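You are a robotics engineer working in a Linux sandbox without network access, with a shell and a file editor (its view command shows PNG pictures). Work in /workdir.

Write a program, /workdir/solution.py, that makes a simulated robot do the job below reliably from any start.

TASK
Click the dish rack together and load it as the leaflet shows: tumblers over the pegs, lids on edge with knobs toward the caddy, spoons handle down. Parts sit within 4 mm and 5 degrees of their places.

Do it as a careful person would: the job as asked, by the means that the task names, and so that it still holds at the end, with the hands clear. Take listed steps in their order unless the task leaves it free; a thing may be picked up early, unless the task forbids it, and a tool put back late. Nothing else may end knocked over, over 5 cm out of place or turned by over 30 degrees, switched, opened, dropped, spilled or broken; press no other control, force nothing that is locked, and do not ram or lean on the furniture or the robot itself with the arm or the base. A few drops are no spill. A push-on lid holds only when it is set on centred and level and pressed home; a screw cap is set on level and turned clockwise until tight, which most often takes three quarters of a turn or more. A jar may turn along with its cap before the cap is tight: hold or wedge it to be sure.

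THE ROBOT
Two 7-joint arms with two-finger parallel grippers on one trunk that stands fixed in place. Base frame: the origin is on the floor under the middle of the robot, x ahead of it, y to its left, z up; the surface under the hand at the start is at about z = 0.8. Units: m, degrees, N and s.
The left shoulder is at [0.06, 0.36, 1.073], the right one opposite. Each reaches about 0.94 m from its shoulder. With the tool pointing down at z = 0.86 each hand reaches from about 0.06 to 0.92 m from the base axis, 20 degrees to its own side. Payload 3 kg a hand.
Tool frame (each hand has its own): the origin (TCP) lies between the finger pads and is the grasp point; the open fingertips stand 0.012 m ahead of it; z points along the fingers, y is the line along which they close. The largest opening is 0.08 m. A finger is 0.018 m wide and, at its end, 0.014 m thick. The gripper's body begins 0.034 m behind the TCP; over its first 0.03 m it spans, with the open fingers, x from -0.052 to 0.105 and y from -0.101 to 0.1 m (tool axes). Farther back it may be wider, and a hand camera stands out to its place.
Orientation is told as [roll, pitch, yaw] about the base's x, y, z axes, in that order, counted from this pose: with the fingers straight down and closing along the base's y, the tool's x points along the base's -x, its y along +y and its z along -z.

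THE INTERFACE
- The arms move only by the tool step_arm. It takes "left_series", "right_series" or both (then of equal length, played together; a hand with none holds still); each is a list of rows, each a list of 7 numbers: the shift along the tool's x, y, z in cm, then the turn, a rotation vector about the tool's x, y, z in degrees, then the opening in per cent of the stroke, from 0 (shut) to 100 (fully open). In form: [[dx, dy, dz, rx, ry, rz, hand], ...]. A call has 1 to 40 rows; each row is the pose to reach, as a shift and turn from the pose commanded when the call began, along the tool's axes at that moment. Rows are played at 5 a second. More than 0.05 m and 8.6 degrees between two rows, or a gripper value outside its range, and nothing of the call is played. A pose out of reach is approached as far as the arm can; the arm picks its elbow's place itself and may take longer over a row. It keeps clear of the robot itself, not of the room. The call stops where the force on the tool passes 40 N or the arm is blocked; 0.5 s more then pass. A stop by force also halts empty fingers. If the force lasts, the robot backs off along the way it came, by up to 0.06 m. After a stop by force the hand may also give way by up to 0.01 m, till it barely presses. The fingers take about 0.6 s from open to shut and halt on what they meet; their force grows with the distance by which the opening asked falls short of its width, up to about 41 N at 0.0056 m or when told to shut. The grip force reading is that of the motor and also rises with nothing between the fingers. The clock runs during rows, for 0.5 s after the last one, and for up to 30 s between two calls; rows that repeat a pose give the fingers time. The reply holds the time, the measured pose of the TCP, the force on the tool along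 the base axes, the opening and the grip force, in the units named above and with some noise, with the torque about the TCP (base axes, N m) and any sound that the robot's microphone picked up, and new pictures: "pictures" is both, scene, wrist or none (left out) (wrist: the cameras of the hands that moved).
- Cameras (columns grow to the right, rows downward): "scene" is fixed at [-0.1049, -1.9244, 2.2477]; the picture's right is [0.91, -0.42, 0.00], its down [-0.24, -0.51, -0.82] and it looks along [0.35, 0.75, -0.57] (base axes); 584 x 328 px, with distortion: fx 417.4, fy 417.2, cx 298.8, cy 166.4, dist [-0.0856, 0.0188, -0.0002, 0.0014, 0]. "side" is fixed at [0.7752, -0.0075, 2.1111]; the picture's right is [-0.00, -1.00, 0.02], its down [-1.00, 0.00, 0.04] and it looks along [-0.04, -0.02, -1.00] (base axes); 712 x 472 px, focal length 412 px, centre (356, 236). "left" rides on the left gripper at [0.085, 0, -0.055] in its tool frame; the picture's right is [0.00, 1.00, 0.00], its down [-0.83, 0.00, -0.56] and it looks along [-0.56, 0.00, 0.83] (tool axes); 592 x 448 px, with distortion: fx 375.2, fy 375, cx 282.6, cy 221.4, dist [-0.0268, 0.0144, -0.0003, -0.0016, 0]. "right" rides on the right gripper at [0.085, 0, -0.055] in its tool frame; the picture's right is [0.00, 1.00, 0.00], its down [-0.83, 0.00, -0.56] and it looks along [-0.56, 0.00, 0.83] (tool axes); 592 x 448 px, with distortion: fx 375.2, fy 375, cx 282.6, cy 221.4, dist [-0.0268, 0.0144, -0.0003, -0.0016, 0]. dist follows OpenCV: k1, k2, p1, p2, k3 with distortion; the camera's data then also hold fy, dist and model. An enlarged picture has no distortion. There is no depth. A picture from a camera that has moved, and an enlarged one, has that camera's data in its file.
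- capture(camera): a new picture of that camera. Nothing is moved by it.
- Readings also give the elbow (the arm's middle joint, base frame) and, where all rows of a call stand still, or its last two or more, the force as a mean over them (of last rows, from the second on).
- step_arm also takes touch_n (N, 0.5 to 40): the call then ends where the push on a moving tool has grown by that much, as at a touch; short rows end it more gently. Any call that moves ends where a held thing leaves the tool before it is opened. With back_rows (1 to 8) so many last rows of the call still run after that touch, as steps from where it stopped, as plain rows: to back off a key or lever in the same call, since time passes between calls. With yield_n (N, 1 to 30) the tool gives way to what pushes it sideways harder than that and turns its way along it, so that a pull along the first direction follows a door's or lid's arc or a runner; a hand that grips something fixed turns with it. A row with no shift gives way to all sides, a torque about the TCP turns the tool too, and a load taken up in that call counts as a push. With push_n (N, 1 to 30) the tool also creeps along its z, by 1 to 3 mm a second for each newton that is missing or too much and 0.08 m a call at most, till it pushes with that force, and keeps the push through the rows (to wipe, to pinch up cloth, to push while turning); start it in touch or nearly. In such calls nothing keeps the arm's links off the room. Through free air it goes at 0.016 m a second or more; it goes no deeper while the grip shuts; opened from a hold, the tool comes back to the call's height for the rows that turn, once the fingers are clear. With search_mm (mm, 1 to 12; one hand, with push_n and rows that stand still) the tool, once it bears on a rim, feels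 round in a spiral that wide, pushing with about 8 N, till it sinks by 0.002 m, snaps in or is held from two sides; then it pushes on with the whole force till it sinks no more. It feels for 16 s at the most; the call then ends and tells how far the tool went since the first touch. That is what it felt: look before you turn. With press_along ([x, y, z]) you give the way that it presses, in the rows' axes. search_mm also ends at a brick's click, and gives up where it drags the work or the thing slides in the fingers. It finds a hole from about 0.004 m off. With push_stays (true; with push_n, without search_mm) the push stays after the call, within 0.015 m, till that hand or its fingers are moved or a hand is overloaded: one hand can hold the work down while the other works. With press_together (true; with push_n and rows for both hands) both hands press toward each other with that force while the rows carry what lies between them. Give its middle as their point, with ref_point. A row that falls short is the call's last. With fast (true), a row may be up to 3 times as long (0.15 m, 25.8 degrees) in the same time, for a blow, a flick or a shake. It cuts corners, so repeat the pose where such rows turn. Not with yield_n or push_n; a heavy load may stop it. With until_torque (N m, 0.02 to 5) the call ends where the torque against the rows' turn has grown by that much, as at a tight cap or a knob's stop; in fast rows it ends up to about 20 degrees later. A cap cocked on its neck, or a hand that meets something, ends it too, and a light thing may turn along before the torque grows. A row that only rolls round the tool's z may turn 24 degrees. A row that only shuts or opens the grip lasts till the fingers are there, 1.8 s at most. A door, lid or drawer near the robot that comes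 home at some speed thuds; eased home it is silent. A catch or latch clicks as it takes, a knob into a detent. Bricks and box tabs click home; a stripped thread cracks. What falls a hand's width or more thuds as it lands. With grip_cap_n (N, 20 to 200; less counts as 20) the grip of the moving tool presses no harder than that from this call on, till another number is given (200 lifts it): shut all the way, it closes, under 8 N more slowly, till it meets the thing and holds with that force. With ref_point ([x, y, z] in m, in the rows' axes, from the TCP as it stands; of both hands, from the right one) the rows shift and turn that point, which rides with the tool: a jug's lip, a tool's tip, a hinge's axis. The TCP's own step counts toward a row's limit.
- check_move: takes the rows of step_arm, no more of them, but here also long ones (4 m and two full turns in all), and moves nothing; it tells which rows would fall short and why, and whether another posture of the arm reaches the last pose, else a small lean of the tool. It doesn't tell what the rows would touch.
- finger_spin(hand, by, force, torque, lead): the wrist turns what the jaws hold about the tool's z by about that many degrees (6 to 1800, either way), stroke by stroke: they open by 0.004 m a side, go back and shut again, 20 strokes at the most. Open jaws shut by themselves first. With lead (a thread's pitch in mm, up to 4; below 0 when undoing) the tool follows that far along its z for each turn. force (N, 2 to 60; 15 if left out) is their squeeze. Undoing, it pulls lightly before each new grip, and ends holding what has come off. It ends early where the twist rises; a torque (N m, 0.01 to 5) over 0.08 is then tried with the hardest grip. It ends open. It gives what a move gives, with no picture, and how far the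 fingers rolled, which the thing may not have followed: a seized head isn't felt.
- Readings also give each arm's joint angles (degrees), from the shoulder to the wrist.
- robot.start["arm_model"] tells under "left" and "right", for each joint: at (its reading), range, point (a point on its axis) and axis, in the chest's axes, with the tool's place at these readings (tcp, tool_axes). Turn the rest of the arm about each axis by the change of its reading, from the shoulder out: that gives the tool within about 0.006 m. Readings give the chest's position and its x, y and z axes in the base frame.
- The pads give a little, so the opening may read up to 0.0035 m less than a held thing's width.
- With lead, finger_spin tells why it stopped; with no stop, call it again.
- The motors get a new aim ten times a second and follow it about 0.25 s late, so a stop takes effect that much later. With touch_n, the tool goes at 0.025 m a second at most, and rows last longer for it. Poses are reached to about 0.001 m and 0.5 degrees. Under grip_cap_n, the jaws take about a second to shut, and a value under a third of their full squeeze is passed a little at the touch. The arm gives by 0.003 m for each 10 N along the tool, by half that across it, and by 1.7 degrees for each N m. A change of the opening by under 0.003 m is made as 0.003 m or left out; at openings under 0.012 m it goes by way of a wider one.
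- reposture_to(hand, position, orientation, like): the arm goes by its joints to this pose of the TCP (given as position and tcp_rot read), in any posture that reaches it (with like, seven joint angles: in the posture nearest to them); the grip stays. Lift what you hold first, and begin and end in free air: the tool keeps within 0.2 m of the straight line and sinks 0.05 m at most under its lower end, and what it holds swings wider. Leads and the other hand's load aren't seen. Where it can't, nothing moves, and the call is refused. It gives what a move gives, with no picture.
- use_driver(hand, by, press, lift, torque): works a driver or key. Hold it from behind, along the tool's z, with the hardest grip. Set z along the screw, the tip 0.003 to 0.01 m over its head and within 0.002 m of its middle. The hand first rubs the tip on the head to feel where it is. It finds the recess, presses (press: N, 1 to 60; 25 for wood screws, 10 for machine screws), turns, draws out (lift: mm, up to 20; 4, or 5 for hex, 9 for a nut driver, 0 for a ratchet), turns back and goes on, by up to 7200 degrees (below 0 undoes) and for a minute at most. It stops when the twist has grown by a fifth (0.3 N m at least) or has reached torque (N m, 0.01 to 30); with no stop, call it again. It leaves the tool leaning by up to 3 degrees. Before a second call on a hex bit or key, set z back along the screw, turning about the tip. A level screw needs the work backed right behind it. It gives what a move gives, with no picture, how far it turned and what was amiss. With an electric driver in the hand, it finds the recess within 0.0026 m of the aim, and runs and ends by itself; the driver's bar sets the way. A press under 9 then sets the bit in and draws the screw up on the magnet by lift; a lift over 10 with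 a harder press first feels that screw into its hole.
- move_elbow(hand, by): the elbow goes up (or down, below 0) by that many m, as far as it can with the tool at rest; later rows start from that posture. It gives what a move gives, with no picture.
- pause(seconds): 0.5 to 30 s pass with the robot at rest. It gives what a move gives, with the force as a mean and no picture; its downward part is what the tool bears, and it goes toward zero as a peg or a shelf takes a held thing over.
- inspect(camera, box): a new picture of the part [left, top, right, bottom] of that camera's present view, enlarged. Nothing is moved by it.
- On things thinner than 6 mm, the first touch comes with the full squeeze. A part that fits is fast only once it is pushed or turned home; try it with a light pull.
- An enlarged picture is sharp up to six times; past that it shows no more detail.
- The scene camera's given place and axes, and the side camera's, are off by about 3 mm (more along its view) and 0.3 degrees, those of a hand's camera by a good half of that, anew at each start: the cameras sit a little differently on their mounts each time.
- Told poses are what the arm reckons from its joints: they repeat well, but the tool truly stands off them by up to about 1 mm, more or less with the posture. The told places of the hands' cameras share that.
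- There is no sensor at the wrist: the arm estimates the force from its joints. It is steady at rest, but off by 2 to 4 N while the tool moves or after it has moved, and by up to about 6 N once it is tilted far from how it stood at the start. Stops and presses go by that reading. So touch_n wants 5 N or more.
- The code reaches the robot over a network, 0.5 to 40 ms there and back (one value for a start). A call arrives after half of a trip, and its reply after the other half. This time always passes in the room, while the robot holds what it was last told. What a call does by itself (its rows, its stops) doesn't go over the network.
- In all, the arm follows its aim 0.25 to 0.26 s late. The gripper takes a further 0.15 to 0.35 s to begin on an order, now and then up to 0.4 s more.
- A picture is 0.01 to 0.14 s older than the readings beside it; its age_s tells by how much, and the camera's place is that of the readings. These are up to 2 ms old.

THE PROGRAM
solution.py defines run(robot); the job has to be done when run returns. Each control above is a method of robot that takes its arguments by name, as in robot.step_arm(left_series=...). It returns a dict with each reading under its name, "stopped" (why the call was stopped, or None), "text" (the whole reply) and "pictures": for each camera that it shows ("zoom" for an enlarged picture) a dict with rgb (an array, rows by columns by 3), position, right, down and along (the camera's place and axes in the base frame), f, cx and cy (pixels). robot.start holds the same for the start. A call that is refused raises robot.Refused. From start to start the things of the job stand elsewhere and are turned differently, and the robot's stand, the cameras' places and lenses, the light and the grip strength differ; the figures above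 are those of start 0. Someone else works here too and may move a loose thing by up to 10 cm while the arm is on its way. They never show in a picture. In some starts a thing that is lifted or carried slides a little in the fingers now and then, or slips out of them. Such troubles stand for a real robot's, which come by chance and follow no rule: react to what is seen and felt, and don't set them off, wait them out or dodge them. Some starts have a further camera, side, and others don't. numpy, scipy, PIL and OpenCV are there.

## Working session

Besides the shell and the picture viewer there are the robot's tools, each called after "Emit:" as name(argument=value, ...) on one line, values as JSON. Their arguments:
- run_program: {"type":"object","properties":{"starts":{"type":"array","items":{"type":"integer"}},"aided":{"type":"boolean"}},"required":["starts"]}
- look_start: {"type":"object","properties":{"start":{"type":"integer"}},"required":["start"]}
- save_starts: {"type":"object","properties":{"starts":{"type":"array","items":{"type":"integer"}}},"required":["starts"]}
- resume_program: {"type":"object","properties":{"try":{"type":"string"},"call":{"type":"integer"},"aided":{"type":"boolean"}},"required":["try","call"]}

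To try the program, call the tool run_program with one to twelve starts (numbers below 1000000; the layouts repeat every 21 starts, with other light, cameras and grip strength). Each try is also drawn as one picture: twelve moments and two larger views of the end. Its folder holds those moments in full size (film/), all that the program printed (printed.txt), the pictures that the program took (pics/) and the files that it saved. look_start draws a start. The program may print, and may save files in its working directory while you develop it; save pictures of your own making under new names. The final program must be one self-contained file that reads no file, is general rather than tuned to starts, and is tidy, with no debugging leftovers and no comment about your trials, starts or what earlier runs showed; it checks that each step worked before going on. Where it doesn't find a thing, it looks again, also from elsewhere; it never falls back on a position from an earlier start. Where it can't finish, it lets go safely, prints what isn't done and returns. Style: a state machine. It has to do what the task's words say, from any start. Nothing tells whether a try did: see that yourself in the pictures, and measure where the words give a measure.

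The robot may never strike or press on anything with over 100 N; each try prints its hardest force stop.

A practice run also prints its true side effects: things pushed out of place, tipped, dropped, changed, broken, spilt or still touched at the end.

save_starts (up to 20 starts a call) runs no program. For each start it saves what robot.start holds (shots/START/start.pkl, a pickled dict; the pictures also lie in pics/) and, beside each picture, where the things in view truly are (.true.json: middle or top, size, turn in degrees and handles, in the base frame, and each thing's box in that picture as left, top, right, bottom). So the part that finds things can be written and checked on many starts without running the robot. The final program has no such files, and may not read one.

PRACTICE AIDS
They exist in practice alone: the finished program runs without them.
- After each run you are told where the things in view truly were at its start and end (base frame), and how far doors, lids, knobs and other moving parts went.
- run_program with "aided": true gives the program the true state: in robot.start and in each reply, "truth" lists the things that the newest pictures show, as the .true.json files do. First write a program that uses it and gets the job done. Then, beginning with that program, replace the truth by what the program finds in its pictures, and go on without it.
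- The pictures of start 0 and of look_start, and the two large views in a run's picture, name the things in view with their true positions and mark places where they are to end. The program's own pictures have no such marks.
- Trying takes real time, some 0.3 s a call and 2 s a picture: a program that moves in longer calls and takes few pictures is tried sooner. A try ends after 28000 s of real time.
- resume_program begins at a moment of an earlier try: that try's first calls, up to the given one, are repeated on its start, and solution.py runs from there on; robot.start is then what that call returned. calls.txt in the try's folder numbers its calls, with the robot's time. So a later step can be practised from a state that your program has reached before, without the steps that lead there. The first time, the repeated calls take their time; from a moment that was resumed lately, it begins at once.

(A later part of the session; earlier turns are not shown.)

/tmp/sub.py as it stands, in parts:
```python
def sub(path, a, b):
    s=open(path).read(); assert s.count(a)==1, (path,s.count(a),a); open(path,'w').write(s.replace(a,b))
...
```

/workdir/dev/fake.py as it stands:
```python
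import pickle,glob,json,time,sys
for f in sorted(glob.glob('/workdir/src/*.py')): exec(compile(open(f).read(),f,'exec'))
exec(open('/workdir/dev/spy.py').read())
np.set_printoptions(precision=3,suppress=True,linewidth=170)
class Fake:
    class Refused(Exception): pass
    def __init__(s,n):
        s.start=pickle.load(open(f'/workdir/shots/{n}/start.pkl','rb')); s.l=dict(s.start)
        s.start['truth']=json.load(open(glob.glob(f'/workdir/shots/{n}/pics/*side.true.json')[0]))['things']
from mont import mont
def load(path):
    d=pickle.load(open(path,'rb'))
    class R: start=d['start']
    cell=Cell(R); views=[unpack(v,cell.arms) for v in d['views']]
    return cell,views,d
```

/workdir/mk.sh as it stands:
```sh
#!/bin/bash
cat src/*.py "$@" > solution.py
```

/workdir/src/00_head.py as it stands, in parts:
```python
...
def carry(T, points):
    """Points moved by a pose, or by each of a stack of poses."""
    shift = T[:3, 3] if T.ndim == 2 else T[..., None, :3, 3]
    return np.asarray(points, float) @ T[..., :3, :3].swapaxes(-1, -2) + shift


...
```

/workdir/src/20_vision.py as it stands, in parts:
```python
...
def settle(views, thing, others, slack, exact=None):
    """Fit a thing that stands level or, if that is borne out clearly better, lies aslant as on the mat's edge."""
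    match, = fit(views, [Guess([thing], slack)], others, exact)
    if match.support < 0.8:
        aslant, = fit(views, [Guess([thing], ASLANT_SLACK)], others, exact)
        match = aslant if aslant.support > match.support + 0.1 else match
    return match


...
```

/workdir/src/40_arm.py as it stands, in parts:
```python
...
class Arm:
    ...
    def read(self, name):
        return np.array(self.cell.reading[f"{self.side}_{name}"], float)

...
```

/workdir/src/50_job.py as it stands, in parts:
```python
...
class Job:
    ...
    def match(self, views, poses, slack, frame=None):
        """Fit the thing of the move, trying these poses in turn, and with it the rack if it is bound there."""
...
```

```bash
cd /workdir && cp -r src src_v10 && python - <<'EOF'
exec(open('/workdir/dev/sub.py').read())
sub(V, '''        match = aslant if aslant.support > match.support + 0.1 else match
''', '''        sunk = not thing.fallen and (thing.middle - carry(aslant.move, thing.middle))[2] > 0.003
        if aslant.support > match.support + 0.1 and not sunk:
            return aslant
''')
EOF
sed -n '/^def settle/,/^# ----/p' src/20_vision.py; cat src/30_kin.py src/40_arm.py
```

```text
def settle(views, thing, others, slack, exact=None):
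    """Fit a thing that stands level or, if that is borne out clearly better, lies aslant as on the mat's edge."""
    match, = fit(views, [Guess([thing], slack)], others, exact)
    if match.support < 0.8:
        aslant, = fit(views, [Guess([thing], ASLANT_SLACK)], others, exact)
        sunk = not thing.fallen and (thing.middle - carry(aslant.move, thing.middle))[2] > 0.003
        if aslant.support > match.support + 0.1 and not sunk:
            return aslant
    return match


# ---------------------------------------------------------------- the table seen from above


# ---------------------------------------------------------------- arm model

def balls(radius, xs, ys, zs):
    return np.array([(x, y, z, radius) for x in xs for y in ys for z in zs], float) / 1000


FINGER = np.vstack([balls(5, (-4, 4), (5, 9), (7, -1, -9)), balls(10, (0,), (12,), (-18,)),
                    balls(12, (0,), (14,), (-28,))])
PALM = np.vstack([balls(21, (0,), range(-80, 81, 20), (-55, -84)), balls(8, (-12, 12), range(-92, 93, 23), (-42,)),
                  balls(13, (-40,), (-6, 6), (-55, -68)), balls(21, (93,), (0,), (-64,)),
                  balls(15, (70,), (0,), (-78,)), balls(15, (46,), (0,), (-88,)),
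                  balls(46, (0,), (0,), (-130, -165, -210, -250)), balls(28, (0,), (62,), (-130,)),
                  balls(28, (-15,), (-65,), (-125,))])
CAMERA = pose(0.085, 0, -0.055, ry=-34.2) @ pose(rz=90)
HAND = np.vstack([FINGER, FINGER * (1, -1, 1, 1), PALM])
SPREAD = np.outer(np.repeat([0.5, -0.5, 0], [len(FINGER), len(FINGER), len(PALM)]), (0, 1, 0))


def hand_balls(T, opening):
    """Centres and radii of balls that fill the gripper, its camera and the wrist."""
    return carry(T, HAND[:, :3] + SPREAD * np.asarray(opening)[..., None, None]), HAND[:, 3]


class Chain:
    """Kinematics of one arm, for many postures at once."""

    def __init__(self, model, chest):
        self.at = np.array(model["at"], float)
        self.low, self.high = np.array(model["range"], float).T
        self.points = carry(chest, model["point"])
        self.axes = unit(np.array(model["axis"]) @ chest[:3, :3].T)
        self.tcp = np.eye(4)
        self.tcp[:3, :3] = Rotation.from_matrix(np.array(model["tool_axes"]).T).as_matrix()
        self.tcp[:3, 3] = model["tcp"]
        self.tcp = chest @ self.tcp
        self.cross = np.array([np.cross(np.eye(3), axis) for axis in self.axes])
        self.shoulder = self.points[0]

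    def forward(self, q):
        """Tool poses, and the point and axis of every joint."""
        turn = np.radians(np.atleast_2d(q) - self.at)
        R, p = np.tile(np.eye(3), (len(turn), 1, 1)), np.zeros((len(turn), 3))
        points, axes = np.empty((len(turn), 7, 3)), np.empty((len(turn), 7, 3))
        for j, K in enumerate(self.cross):
            points[:, j], axes[:, j] = R @ self.points[j] + p, R @ self.axes[j]
            a = turn[:, j, None, None]
            R = R @ (np.eye(3) + np.sin(a) * K + (1 - np.cos(a)) * (K @ K))
            p = points[:, j] - R @ self.points[j]
        T = np.tile(np.eye(4), (len(turn), 1, 1))
        T[:, :3, :3], T[:, :3, 3] = R @ self.tcp[:3, :3], R @ self.tcp[:3, 3] + p
        return T, points, axes

    def link_balls(self, q):
        _, p, a = self.forward(q)
        forearm = a[:, 4] * ((p[:, 3] - p[:, 4]) * a[:, 4]).sum(1, keepdims=True)
        centres = [p[:, 1] + share * (p[:, 2] - p[:, 1]) for share in (0.3, 0.65, 1.0)]
        for side in (-0.055, 0.055):
            centres += [p[:, 3] + side * a[:, 3]] + [p[:, 4] + side * a[:, 5] + share * forearm for share in (0, 0.18)]
        centres += [p[:, 4] + share * forearm for share in (0, 0.36, 0.54, 0.72, 0.9)]
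        return np.stack(centres, 1), np.full(len(centres), 0.072)

    def linearise(self, targets, q):
        T, points, axes = self.forward(q)
        turn = Rotation.from_matrix(targets[:, :3, :3] @ T[:, :3, :3].swapaxes(1, 2)).as_rotvec()
        error = np.c_[targets[:, :3, 3] - T[:, :3, 3], 0.25 * turn]
        return error, np.concatenate([np.cross(axes, T[:, None, :3, 3] - points), 0.25 * axes], 2)

    def awkward(self, q):
        """The cost of nearing joint limits or a dropped elbow, and its slope."""
        over, under = np.exp((q - self.high) / 14), np.exp((self.low - q) / 14)
        weight = np.array([0, 0, 0.6, 0, 0.15, 0, 0]) / 90 ** 2
        return (3 * (over + under) + weight * q * q).sum(1), 3 * (over - under) / 14 + 2 * weight * q

    def solve(self, targets, q, steps=5, relax=0):
        """Postures for the tool poses, going on from q, and their costs (infinite where they fail)."""
        for step in range(steps + relax):
            error, J = self.linearise(targets, q)
            error *= 0.1 / np.maximum(norm(error, axis=1, keepdims=True), 0.1)
            drift = np.clip(-15 * self.awkward(q)[1], -0.15, 0.15) * (step < relax)
            error -= (drift[:, None] @ J)[:, 0]
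            damping = (3e-3 if step < relax / 2 else 2e-5) * np.eye(6)
            move = (J @ np.linalg.solve(J.swapaxes(1, 2) @ J + damping, error[..., None]))[..., 0] + drift
            q = np.clip(q + np.degrees(np.clip(move, -0.5, 0.5)), self.low + 4, self.high - 4)
        error, J = self.linearise(targets, q)
        agility = np.sqrt(np.abs(np.linalg.eigvalsh(J.swapaxes(1, 2) @ J)[:, 0]))
        cost = self.awkward(q)[0] + (0.03 / (agility + 1e-6)) ** 2
        return q, np.where((norm(error, axis=1) < 5e-4) & (agility > 0.02), cost, np.inf)

    def postures(self, targets):
        """Several solutions for each tool pose, as arrays over poses and seeds."""
        seeds = np.array([(0, 20, elbow, 100, -elbow, 70, roll) for elbow in (-35, 35) for roll in (-150, -45, 60)],
                         float)
        q = np.tile(seeds, (len(targets), 1, 1))
        wrist = targets[:, :3, 3] - 0.2 * targets[:, :3, 2] - self.shoulder
        q[..., 0] = self.axes[0, 2] * np.degrees(np.arctan2(wrist[:, 1:2], wrist[:, :1])) - 0.8 * seeds[:, 2]
        q, cost = self.solve(np.repeat(targets, len(seeds), 0), q.reshape(-1, 7), relax=24)
        return q.reshape(len(targets), -1, 7), cost.reshape(len(targets), -1)


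# ---------------------------------------------------------------- planning and moving

class Cell:
    """The robot, its latest readings and what is known to stand on the table."""

    def __init__(self, robot):
        self.robot = robot
        self.reading = robot.start
        self.things = []
        self.arms = [Arm(self, side) for side in ("left", "right")]

    def call(self, control, **arguments):
        """Use a control of the robot and keep track of the load."""
        self.reading = getattr(self.robot, control)(**arguments)
        for arm in self.arms:
            if arm.load:
                arm.load.T = arm.T @ arm.held
                if arm.width < arm.grip.width / 2 - 0.001 or "left the tool" in (self.reading.get("stopped") or ""):
                    name, arm.load = arm.load.kind.name, None
                    raise Trouble(f"the {name} has left the hand")
        return self.reading

    def gaps(self, centres, radii, skip=(), floor=True):
        """The smallest gap to the room and its things, for each set of balls."""
        gap = np.minimum(LEFT_WALL - centres[..., 1], BACK_WALL - centres[..., 0])
        if floor:
            gap = np.minimum(gap, centres[..., 2] - TABLE)
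        within, points = np.max(radii) + 0.04, centres.reshape(-1, 3)
        low, high = points.min(0, initial=9) - within, points.max(0, initial=-9) + within
        for thing in self.things:
            corners = carry(thing.T, thing.kind.solid.corners)
            if thing not in skip and (corners.max(0) > low).all() and (corners.min(0) < high).all():
                gap = np.minimum(gap, thing.kind.solid.distance(carry(inv(thing.T), centres), within))
        return np.minimum((gap - radii).min(-1), 0.04)

    def touching(self, thing, within=0.004):
        skin = carry(thing.T, thing.kind.solid.skin)
        return [other for other in self.things
                if other.kind.solid.distance(carry(inv(other.T), skin), within).min() < within]

    def room(self, thing, places):
        """How far the thing would stay from all else and from the table's edge, standing at each place."""
        skin = carry(places, thing.kind.solid.skin)
        edge = np.minimum(skin[..., 0] - TABLE_FRONT, TABLE_LEFT - skin[..., 1]).min(-1)
        return np.minimum(self.gaps(skin, 0.0, [thing], floor=False), edge)


@dataclass
class Visit:
    """How the hand comes to a thing or leaves it.

    It holds the grip or scoop that is used, the heave, the straight way of the empty hand from there to its hover,
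    and the hover postures without and with load.
    """
    grip: Grip
    heave: np.ndarray
    way: np.ndarray
    q_empty: np.ndarray
    q_loaded: np.ndarray


class Arm:
    def __init__(self, cell, side):
        start = cell.robot.start
        chest = pose(*start["chest position"])
        chest[:3, :3] = np.array(start["chest axes"]).T
        self.cell, self.side = cell, side
        self.chain = Chain(start["arm_model"][side], chest)
        self.home = np.array([-24 if side == "left" else -40, -45, 0, 135, 0, 80, 0], float)
        self.opening = 0.08
        self.load = self.held = self.grip = None
        self.mount, self.table_tone = np.eye(4), np.zeros(3, np.float32)

    def read(self, name):
        return np.array(self.cell.reading[f"{self.side}_{name}"], float)

    @property
    def T(self):
        return pose(*self.read("position"), *self.read("tcp_rot")) @ pose(ry=180)

    @property
    def q(self):
        return self.read("joint angles")

    @property
    def width(self):
        return float(self.read("grip_width"))

    @property
    def other(self):
        return next(arm for arm in self.cell.arms if arm is not self)

    def body(self, q):
        """Balls that fill the arm in these postures."""
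        hand, links = hand_balls(self.chain.forward(q)[0], self.width), self.chain.link_balls(q)
        return np.concatenate([hand[0], links[0]], 1), np.r_[hand[1], links[1]]

    def gaps(self, q):
        """How far the arm and its load stay from everything, the other arm included, in each posture."""
        centres, radii = self.body(q)
        if self.load:
            skin = carry(self.chain.forward(q)[0] @ self.held, self.load.kind.solid.skin)
            centres, radii = np.concatenate([centres, skin], 1), np.r_[radii, np.zeros(skin.shape[1])]
        theirs, sizes = (part[..., 2 * len(FINGER)::2, :] if part.ndim == 3 else part[2 * len(FINGER)::2]
                         for part in self.other.body(self.other.q))
        between = cdist(centres.reshape(-1, 3), theirs[0]) - sizes
        between = (between.min(1).reshape(len(centres), -1) - radii).min(1) - 0.02
        return np.minimum(self.cell.gaps(centres, radii, skip=[self.load]), between)

    # -- choosing grips

    def visits(self, thing, grips, places):
        """Costs and visits for every grip at every place of the thing, which may rub on what it touches there."""
        cell, solid, lift = self.cell, thing.kind.solid, thing.kind.lift
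        touching = cell.touching(Thing(thing.kind, places[0]))
        costs, found = np.full((len(grips), len(places)), np.inf), np.full((len(grips), len(places)), None)
        owners, catches = zip(*((g, catch) for g, grip in enumerate(grips) for catch in (grip, *grip.scoops)))
        c, p = np.indices((len(catches), len(places))).reshape(2, -1)
        contact = places[p] @ np.array([catch.T for catch in catches])[c]
        opening = np.array([catch.opening for catch in catches])[c]
        heave = np.einsum("nij,nj->ni", places[p, :3, :3], np.array([catch.heave for catch in catches])[c])
        wrist = contact[:, :3, 3] - 0.21 * contact[:, :3, 2]
        live = np.flatnonzero((norm(wrist - self.chain.shoulder, axis=1) < 0.82) & (contact[:, 2, 2] < 0.1)
                              & (heave[:, 2] >= 0.4 * norm(heave, axis=1)))

        def hand_gap(way):
            gap = np.full(len(live), np.inf)
            for share in (0, 0.15, 0.35, 0.65, 1):
                k = np.flatnonzero(gap > 0.001)
                centres, radii = hand_balls(shifted(contact[live[k]], share * way[k]), opening[live[k]])
                own = solid.distance(carry(inv(places[p[live[k]]]), centres), 0.06) - radii
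                gap[k] = np.minimum(gap[k], np.where(own.min(1) > 0, cell.gaps(centres, radii, [thing]), -1))
            return gap

        ways = thing.kind.hover * np.stack([np.tile((0, 0, 1), (len(live), 1)), -contact[live, :3, 2]])
        gaps = np.stack([hand_gap(way) for way in ways])
        pick = (gaps[1] > gaps[0] + 0.001).astype(int), np.arange(len(live))
        clear = gaps[pick] > 0.001
        if not clear.any():
            return costs, found
        way, gap = ways[pick][clear], gaps[pick][clear]
        c, p, contact, heave = (array[live[clear]] for array in (c, p, contact, heave))
        squares = [grips[owners[n]] for n in c]
        q, cost = self.chain.postures(contact)
        links = cell.gaps(*self.chain.link_balls(q.reshape(-1, 7)), [thing]).reshape(cost.shape)
        cost = cost + np.where(links > 0.005, np.exp(-links / 0.015), np.inf)
        q, cost, ends = q[np.arange(len(q)), cost.argmin(1)], cost.min(1), []
        for offset in (way, heave + (0, 0, lift)):
            end = q
            for share in (0.5, 1):
                end, extra = self.chain.solve(shifted(contact, share * offset), end)
                cost = cost + 0.15 * extra
            ends.append(end)
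        for share in (0.2, 0.6, 1):
            hand = raised(shifted(contact, heave), share * lift)
            gap = np.minimum(gap, cell.gaps(*hand_balls(hand, [grip.width for grip in squares]), [thing]))
            skin = carry(hand @ inv([grip.T for grip in squares]), solid.skin)
            cost[cell.gaps(skin, 0.0, [thing, *touching], floor=False) < 0.001] = np.inf
        cost += np.where(gap > 0.001, 3 * np.exp(-gap / 0.005), np.inf) + [catches[n].cost / 2 for n in c]
        for k in np.argsort(-cost):
            costs[owners[c[k]], p[k]] = cost[k]
            found[owners[c[k]], p[k]] = Visit(catches[c[k]], heave[k], way[k], ends[0][k], ends[1][k])
        return costs, found

    def holds(self, thing, grip, contacts):
        """Costs and visits for the grip on a thing that is held in free air, with the tool at each of these poses."""
        ways = -thing.kind.hover * contacts[:, :3, 2]
        q, cost = self.chain.postures(contacts)
        q, cost = q[np.arange(len(q)), cost.argmin(1)], cost.min(1)
        back, extra = self.chain.solve(shifted(contacts, ways), q, steps=10)
        gap = np.minimum(*(self.cell.gaps(*self.body(posture), [thing]) for posture in (q, back)))
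        return (np.where(gap > 0.025, cost + 0.3 * extra, np.inf),
                [Visit(grip, np.zeros(3), *visit) for visit in zip(ways, back, q)])

    def fits(self, T):
        """Whether the hand has room at a nearby pose, and reaches it."""
        room = self.cell.gaps(*hand_balls(T[None], self.width), [self.load])[0]
        return room > -0.002 and np.isfinite(self.chain.solve(T[None], self.q[None], steps=10)[1][0])

    # -- moving

    def passable(self, a, b, margin):
        """Whether the joints can go straight from one posture to another; a coarse test comes first."""
        for count in (5, int(np.abs(b - a).max() / 2.5) + 4):
            q = np.linspace(a, b, count)
            tcp = self.chain.forward(q)[0][:, :3, 3]
            straight = np.linspace(tcp[0], tcp[-1], count)
            if norm(tcp - straight, axis=1).max() > 0.16 or tcp[:, 2].min() < straight[:, 2].min() - 0.04:
                return False
            gaps, away = self.gaps(q), norm(np.stack([q - a, q - b]), axis=2)
            if (gaps < np.minimum(margin, (gaps[[0, -1], None] - 0.002 + 0.0005 * away).min(0))).any():
                return False
        return True

    def waypoints(self, goal, seed):
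        """Free postures for a way to the goal: shifted and turned by shares at several heights, and some at random."""
        shares = [(k / 4, k / 4) for k in range(5)] + [(0.5, 0), (1, 0), (1, 0.33), (1, 0.67), (0, 1)]
        shift, turn, height = np.array([(*pair, z) for z in np.arange(0, 0.27, 0.044) for pair in shares]).T[..., None]
        q = self.q + turn * (goal - self.q)
        T = self.chain.forward(q)[0]
        up = np.einsum("nij,nj->ni", T[:, :3, :3], unit((1 - turn) * T[0, 2, :3] + turn * T[4, 2, :3]))
        T[:, :3, :3] = Rotation.from_rotvec(np.cross(up, (0, 0, 1))).as_matrix() @ T[:, :3, :3]
        pivots = carry(T, [carry(self.held, self.load.kind.solid.middle) if self.load else np.zeros(3)])[:, 0]
        T = shifted(T, (1 - shift) * pivots[0] + shift * pivots[4] + height * (0, 0, 1) - pivots)
        q = self.chain.solve(T, q, steps=12)[0]
        rng = np.random.default_rng(seed)
        scattered = rng.normal(rng.dirichlet(np.ones(3), 40) @ np.array([q[40], q[44], self.home]), 12)
        q = np.clip([*np.delete(q, (0, 4), 0), *scattered], self.chain.low + 4, self.chain.high - 4)
        return q[self.gaps(q) > 0.012]

    def route(self, goal, barred):
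        """Postures to pass on the way to the goal, by a lazy search; a load is kept low and over the table."""
        if not barred and not self.load and self.passable(self.q, goal, 0.025):
            return [goal]
        nodes = np.array([self.q, goal, *self.waypoints(goal, len(barred))])
        tcp = self.chain.forward(nodes)[0][:, :3, 3]
        risk = ((tcp[:, 2] - TABLE + 3 * np.maximum(0.5 - tcp[:, 0], 0)) / 0.12) ** 2 * bool(self.load)
        for margin in (0.012 if self.load else 0.025, 0.006):
            length = (cdist(nodes, nodes) + 20) * (1 + risk + risk[:, None])
            for a, b in barred:
                length[np.ix_(norm(nodes - a, axis=1) < 3, norm(nodes - b, axis=1) < 3)] = 0
            checked = set()
            for _ in range(600):
                before = dijkstra(length, indices=0, return_predecessors=True)[1]
                path = [1]
                while path[0] > 0:
                    path.insert(0, before[path[0]])
                if path[0] < 0:
                    break
                legs = [leg for leg in zip(path, path[1:]) if leg not in checked]
                blocked = next((leg for leg in legs if not self.passable(*nodes[list(leg)], margin)), None)
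                if blocked is None:
                    return list(nodes[path[1:]])
                checked.update(legs[:legs.index(blocked)])
                length[blocked] = 0
        raise Trouble(f"the {self.side} arm finds no free way")

    def travel(self, goal):
        """Go to a posture through free air; if the robot refuses one way after another, the tool is led by rows."""
        if self.gaps(goal)[0] < 0:
            raise Trouble(f"there is no room for the {self.side} arm")
        barred = []
        while np.abs(self.q - goal).max() > 0.5:
            by_rows = len(barred) > 3
            for q in self.route(goal, [] if by_rows else barred):
                T = self.chain.forward(q)[0][0]
                try:
                    stopped = self.cell.call("reposture_to", hand=self.side, position=T[:3, 3].tolist(),
                                             orientation=roll_pitch_yaw(T), like=q.tolist())["stopped"]
                except self.cell.robot.Refused:
                    if not by_rows:
                        barred.append((self.q, q))
                        break
                    stopped = self.trace(q)
                if stopped:
                    raise Trouble(f"the {self.side} arm was stopped: {stopped}")
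            else:
                return

    def trace(self, goal):
        """Lead the tool along the way that it takes if the joints go straight to a posture; tells what stopped it."""
        stages = np.linspace(self.q, goal, int(np.abs(goal - self.q).sum() / 110) + 2)
        for a, b in zip(stages, stages[1:]):
            poses = self.chain.forward(np.linspace(a, b, 41))[0]
            stopped = self.play([untwist(inv(poses[0]) @ T) for T in poses[1:]])["stopped"]
            if stopped or apart(self.T, poses[-1])[0] > 0.02:
                return stopped or "it fell short"
        return None

    def play(self, steps, **options):
        """Move through six-vectors, all counted in the tool's axes from the commanded pose."""
        rows = np.array([[*(100 * step[:3]), *np.degrees(step[3:]), 1250 * self.opening] for step in steps])
        return self.cell.call("step_arm", **{f"{self.side}_series": rows.tolist()}, pictures="none", **options)

    def step(self, step, pace=0.04, hold=0, **options):
        count = min(math.ceil(max(norm(step[:3]) / pace, norm(step[3:]) / (3 * pace), 1e-3)), 40 - hold)
        return self.play(np.outer(np.minimum(np.arange(1, count + hold + 1) / count, 1), step), **options)

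    def line(self, target, **options):
        return self.step(untwist(inv(self.T) @ target), **options)

    def nudge(self, offset, **options):
        return self.step(np.r_[np.asarray(offset) @ self.T[:3, :3], 0, 0, 0], **options)

    def back_out(self, distance):
        """If the hand is close to something, draw it up or, where that is freer and it is empty, back."""
        if self.gaps(self.q)[0] < 0.015:
            ways = distance * np.array([(0, 0, 1)] + ([] if self.load else [-self.T[:3, 2]]))
            room = [self.cell.gaps(*hand_balls(shifted(np.array([self.T] * 4), np.outer((0.1, 0.3, 0.6, 1), way)),
                                               self.width)).min() for way in ways]
            self.nudge(ways[np.argmax(room)], pace=0.02)

    def set_jaws(self, opening, **options):
        self.opening = opening
        return self.step(np.zeros(6), **options)

    # -- looking

    def look(self):
        picture = self.cell.robot.capture(camera=self.side)["pictures"][self.side]
        own, theirs = hand_balls(self.T, self.width), self.other.body(self.other.q)
        fingers = 2 * len(FINGER)
        return View(picture, self, (np.vstack([own[0][:fingers], theirs[0][0]]), np.r_[own[1][:fingers], theirs[1]]))

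    def sight(self, eyes, points):
        """For each eye, the share of the points that are hidden neither by this arm nor by a thing."""
        centres, radii = self.body(self.q)
        shares = []
        for eye in eyes:
            rays, balls = points - eye, centres[0] - eye
            nearest = np.clip(rays @ balls.T / (rays * rays).sum(1, keepdims=True), 0, 1)[..., None] * rays[:, None]
            seen = (norm(nearest - balls, axis=2) > radii).all(1)
            for thing in self.cell.things:
                seen[seen] = ~thing.hides(eye, points[seen])
            shares.append(seen.mean())
        return np.array(shares)

    def viewpoint(self, target, stances):
        """The best posture to look at a point from; stances are (distance, azimuth, elevation, roll, handicap)."""
        cameras = np.array([pose(*target, ry=90 + elevation, rz=azimuth) @ pose(z=-distance, rz=90 + roll)
                            for distance, azimuth, elevation, roll, _ in stances])
        q, cost = self.chain.postures(cameras @ inv(CAMERA))
        cost = (cost + np.array(stances)[:, 4:] + np.abs(q - self.q).max(-1) / 400).ravel()
        for k in np.argsort(cost)[:np.isfinite(cost).sum()]:
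            if self.gaps(q.reshape(-1, 7)[k])[0] > 0.02:
                return q.reshape(-1, 7)[k]
        return None
```

```bash
cd /workdir && ./mk.sh && python -m pyflakes solution.py; awk 'length>120' solution.py | wc -l; time OMP_NUM_THREADS=1 python dev/sim.py 3 2>&1 | tail -8; tail -5 solution.py; grep -n "open(\|truth\|pickle" solution.py
```

```text
0
3 79s 375 142 bas:r5/1@0.76,-0.10,180 h7:1 end:l7/2 h23:2 end:r4/1 h32:2 tum:r4/3 h28:3 tum:r5/2 h24:2 tum:r0/3 h24:3 tum:r2/3 h16:2 tum:r0/1 h24:3 tum:r7/2 h24:4 bas:l3/2 h25:2 lid:r1/3 h34:3 lid:r2/2 h35:3 lid:r1/4 h31:4 lid:r3/4 h33:3 cadP:l0/4@0.66,0.22,-120 h17:1 cad:r11/2 h46:4 spo:r0/7 h37:3 spo:r0/6 h37:2 spo:r0/6 h39:3 spo:r0/6 h38:3 spo:r0/7 h38:3
        arm.held = inv(arm.T) @ arm.load.T


def run(robot):
    Job(robot).run()
python3.13: No module named pyflakes

real	1m19.882s
user	1m19.136s
sys	0m0.704s
```

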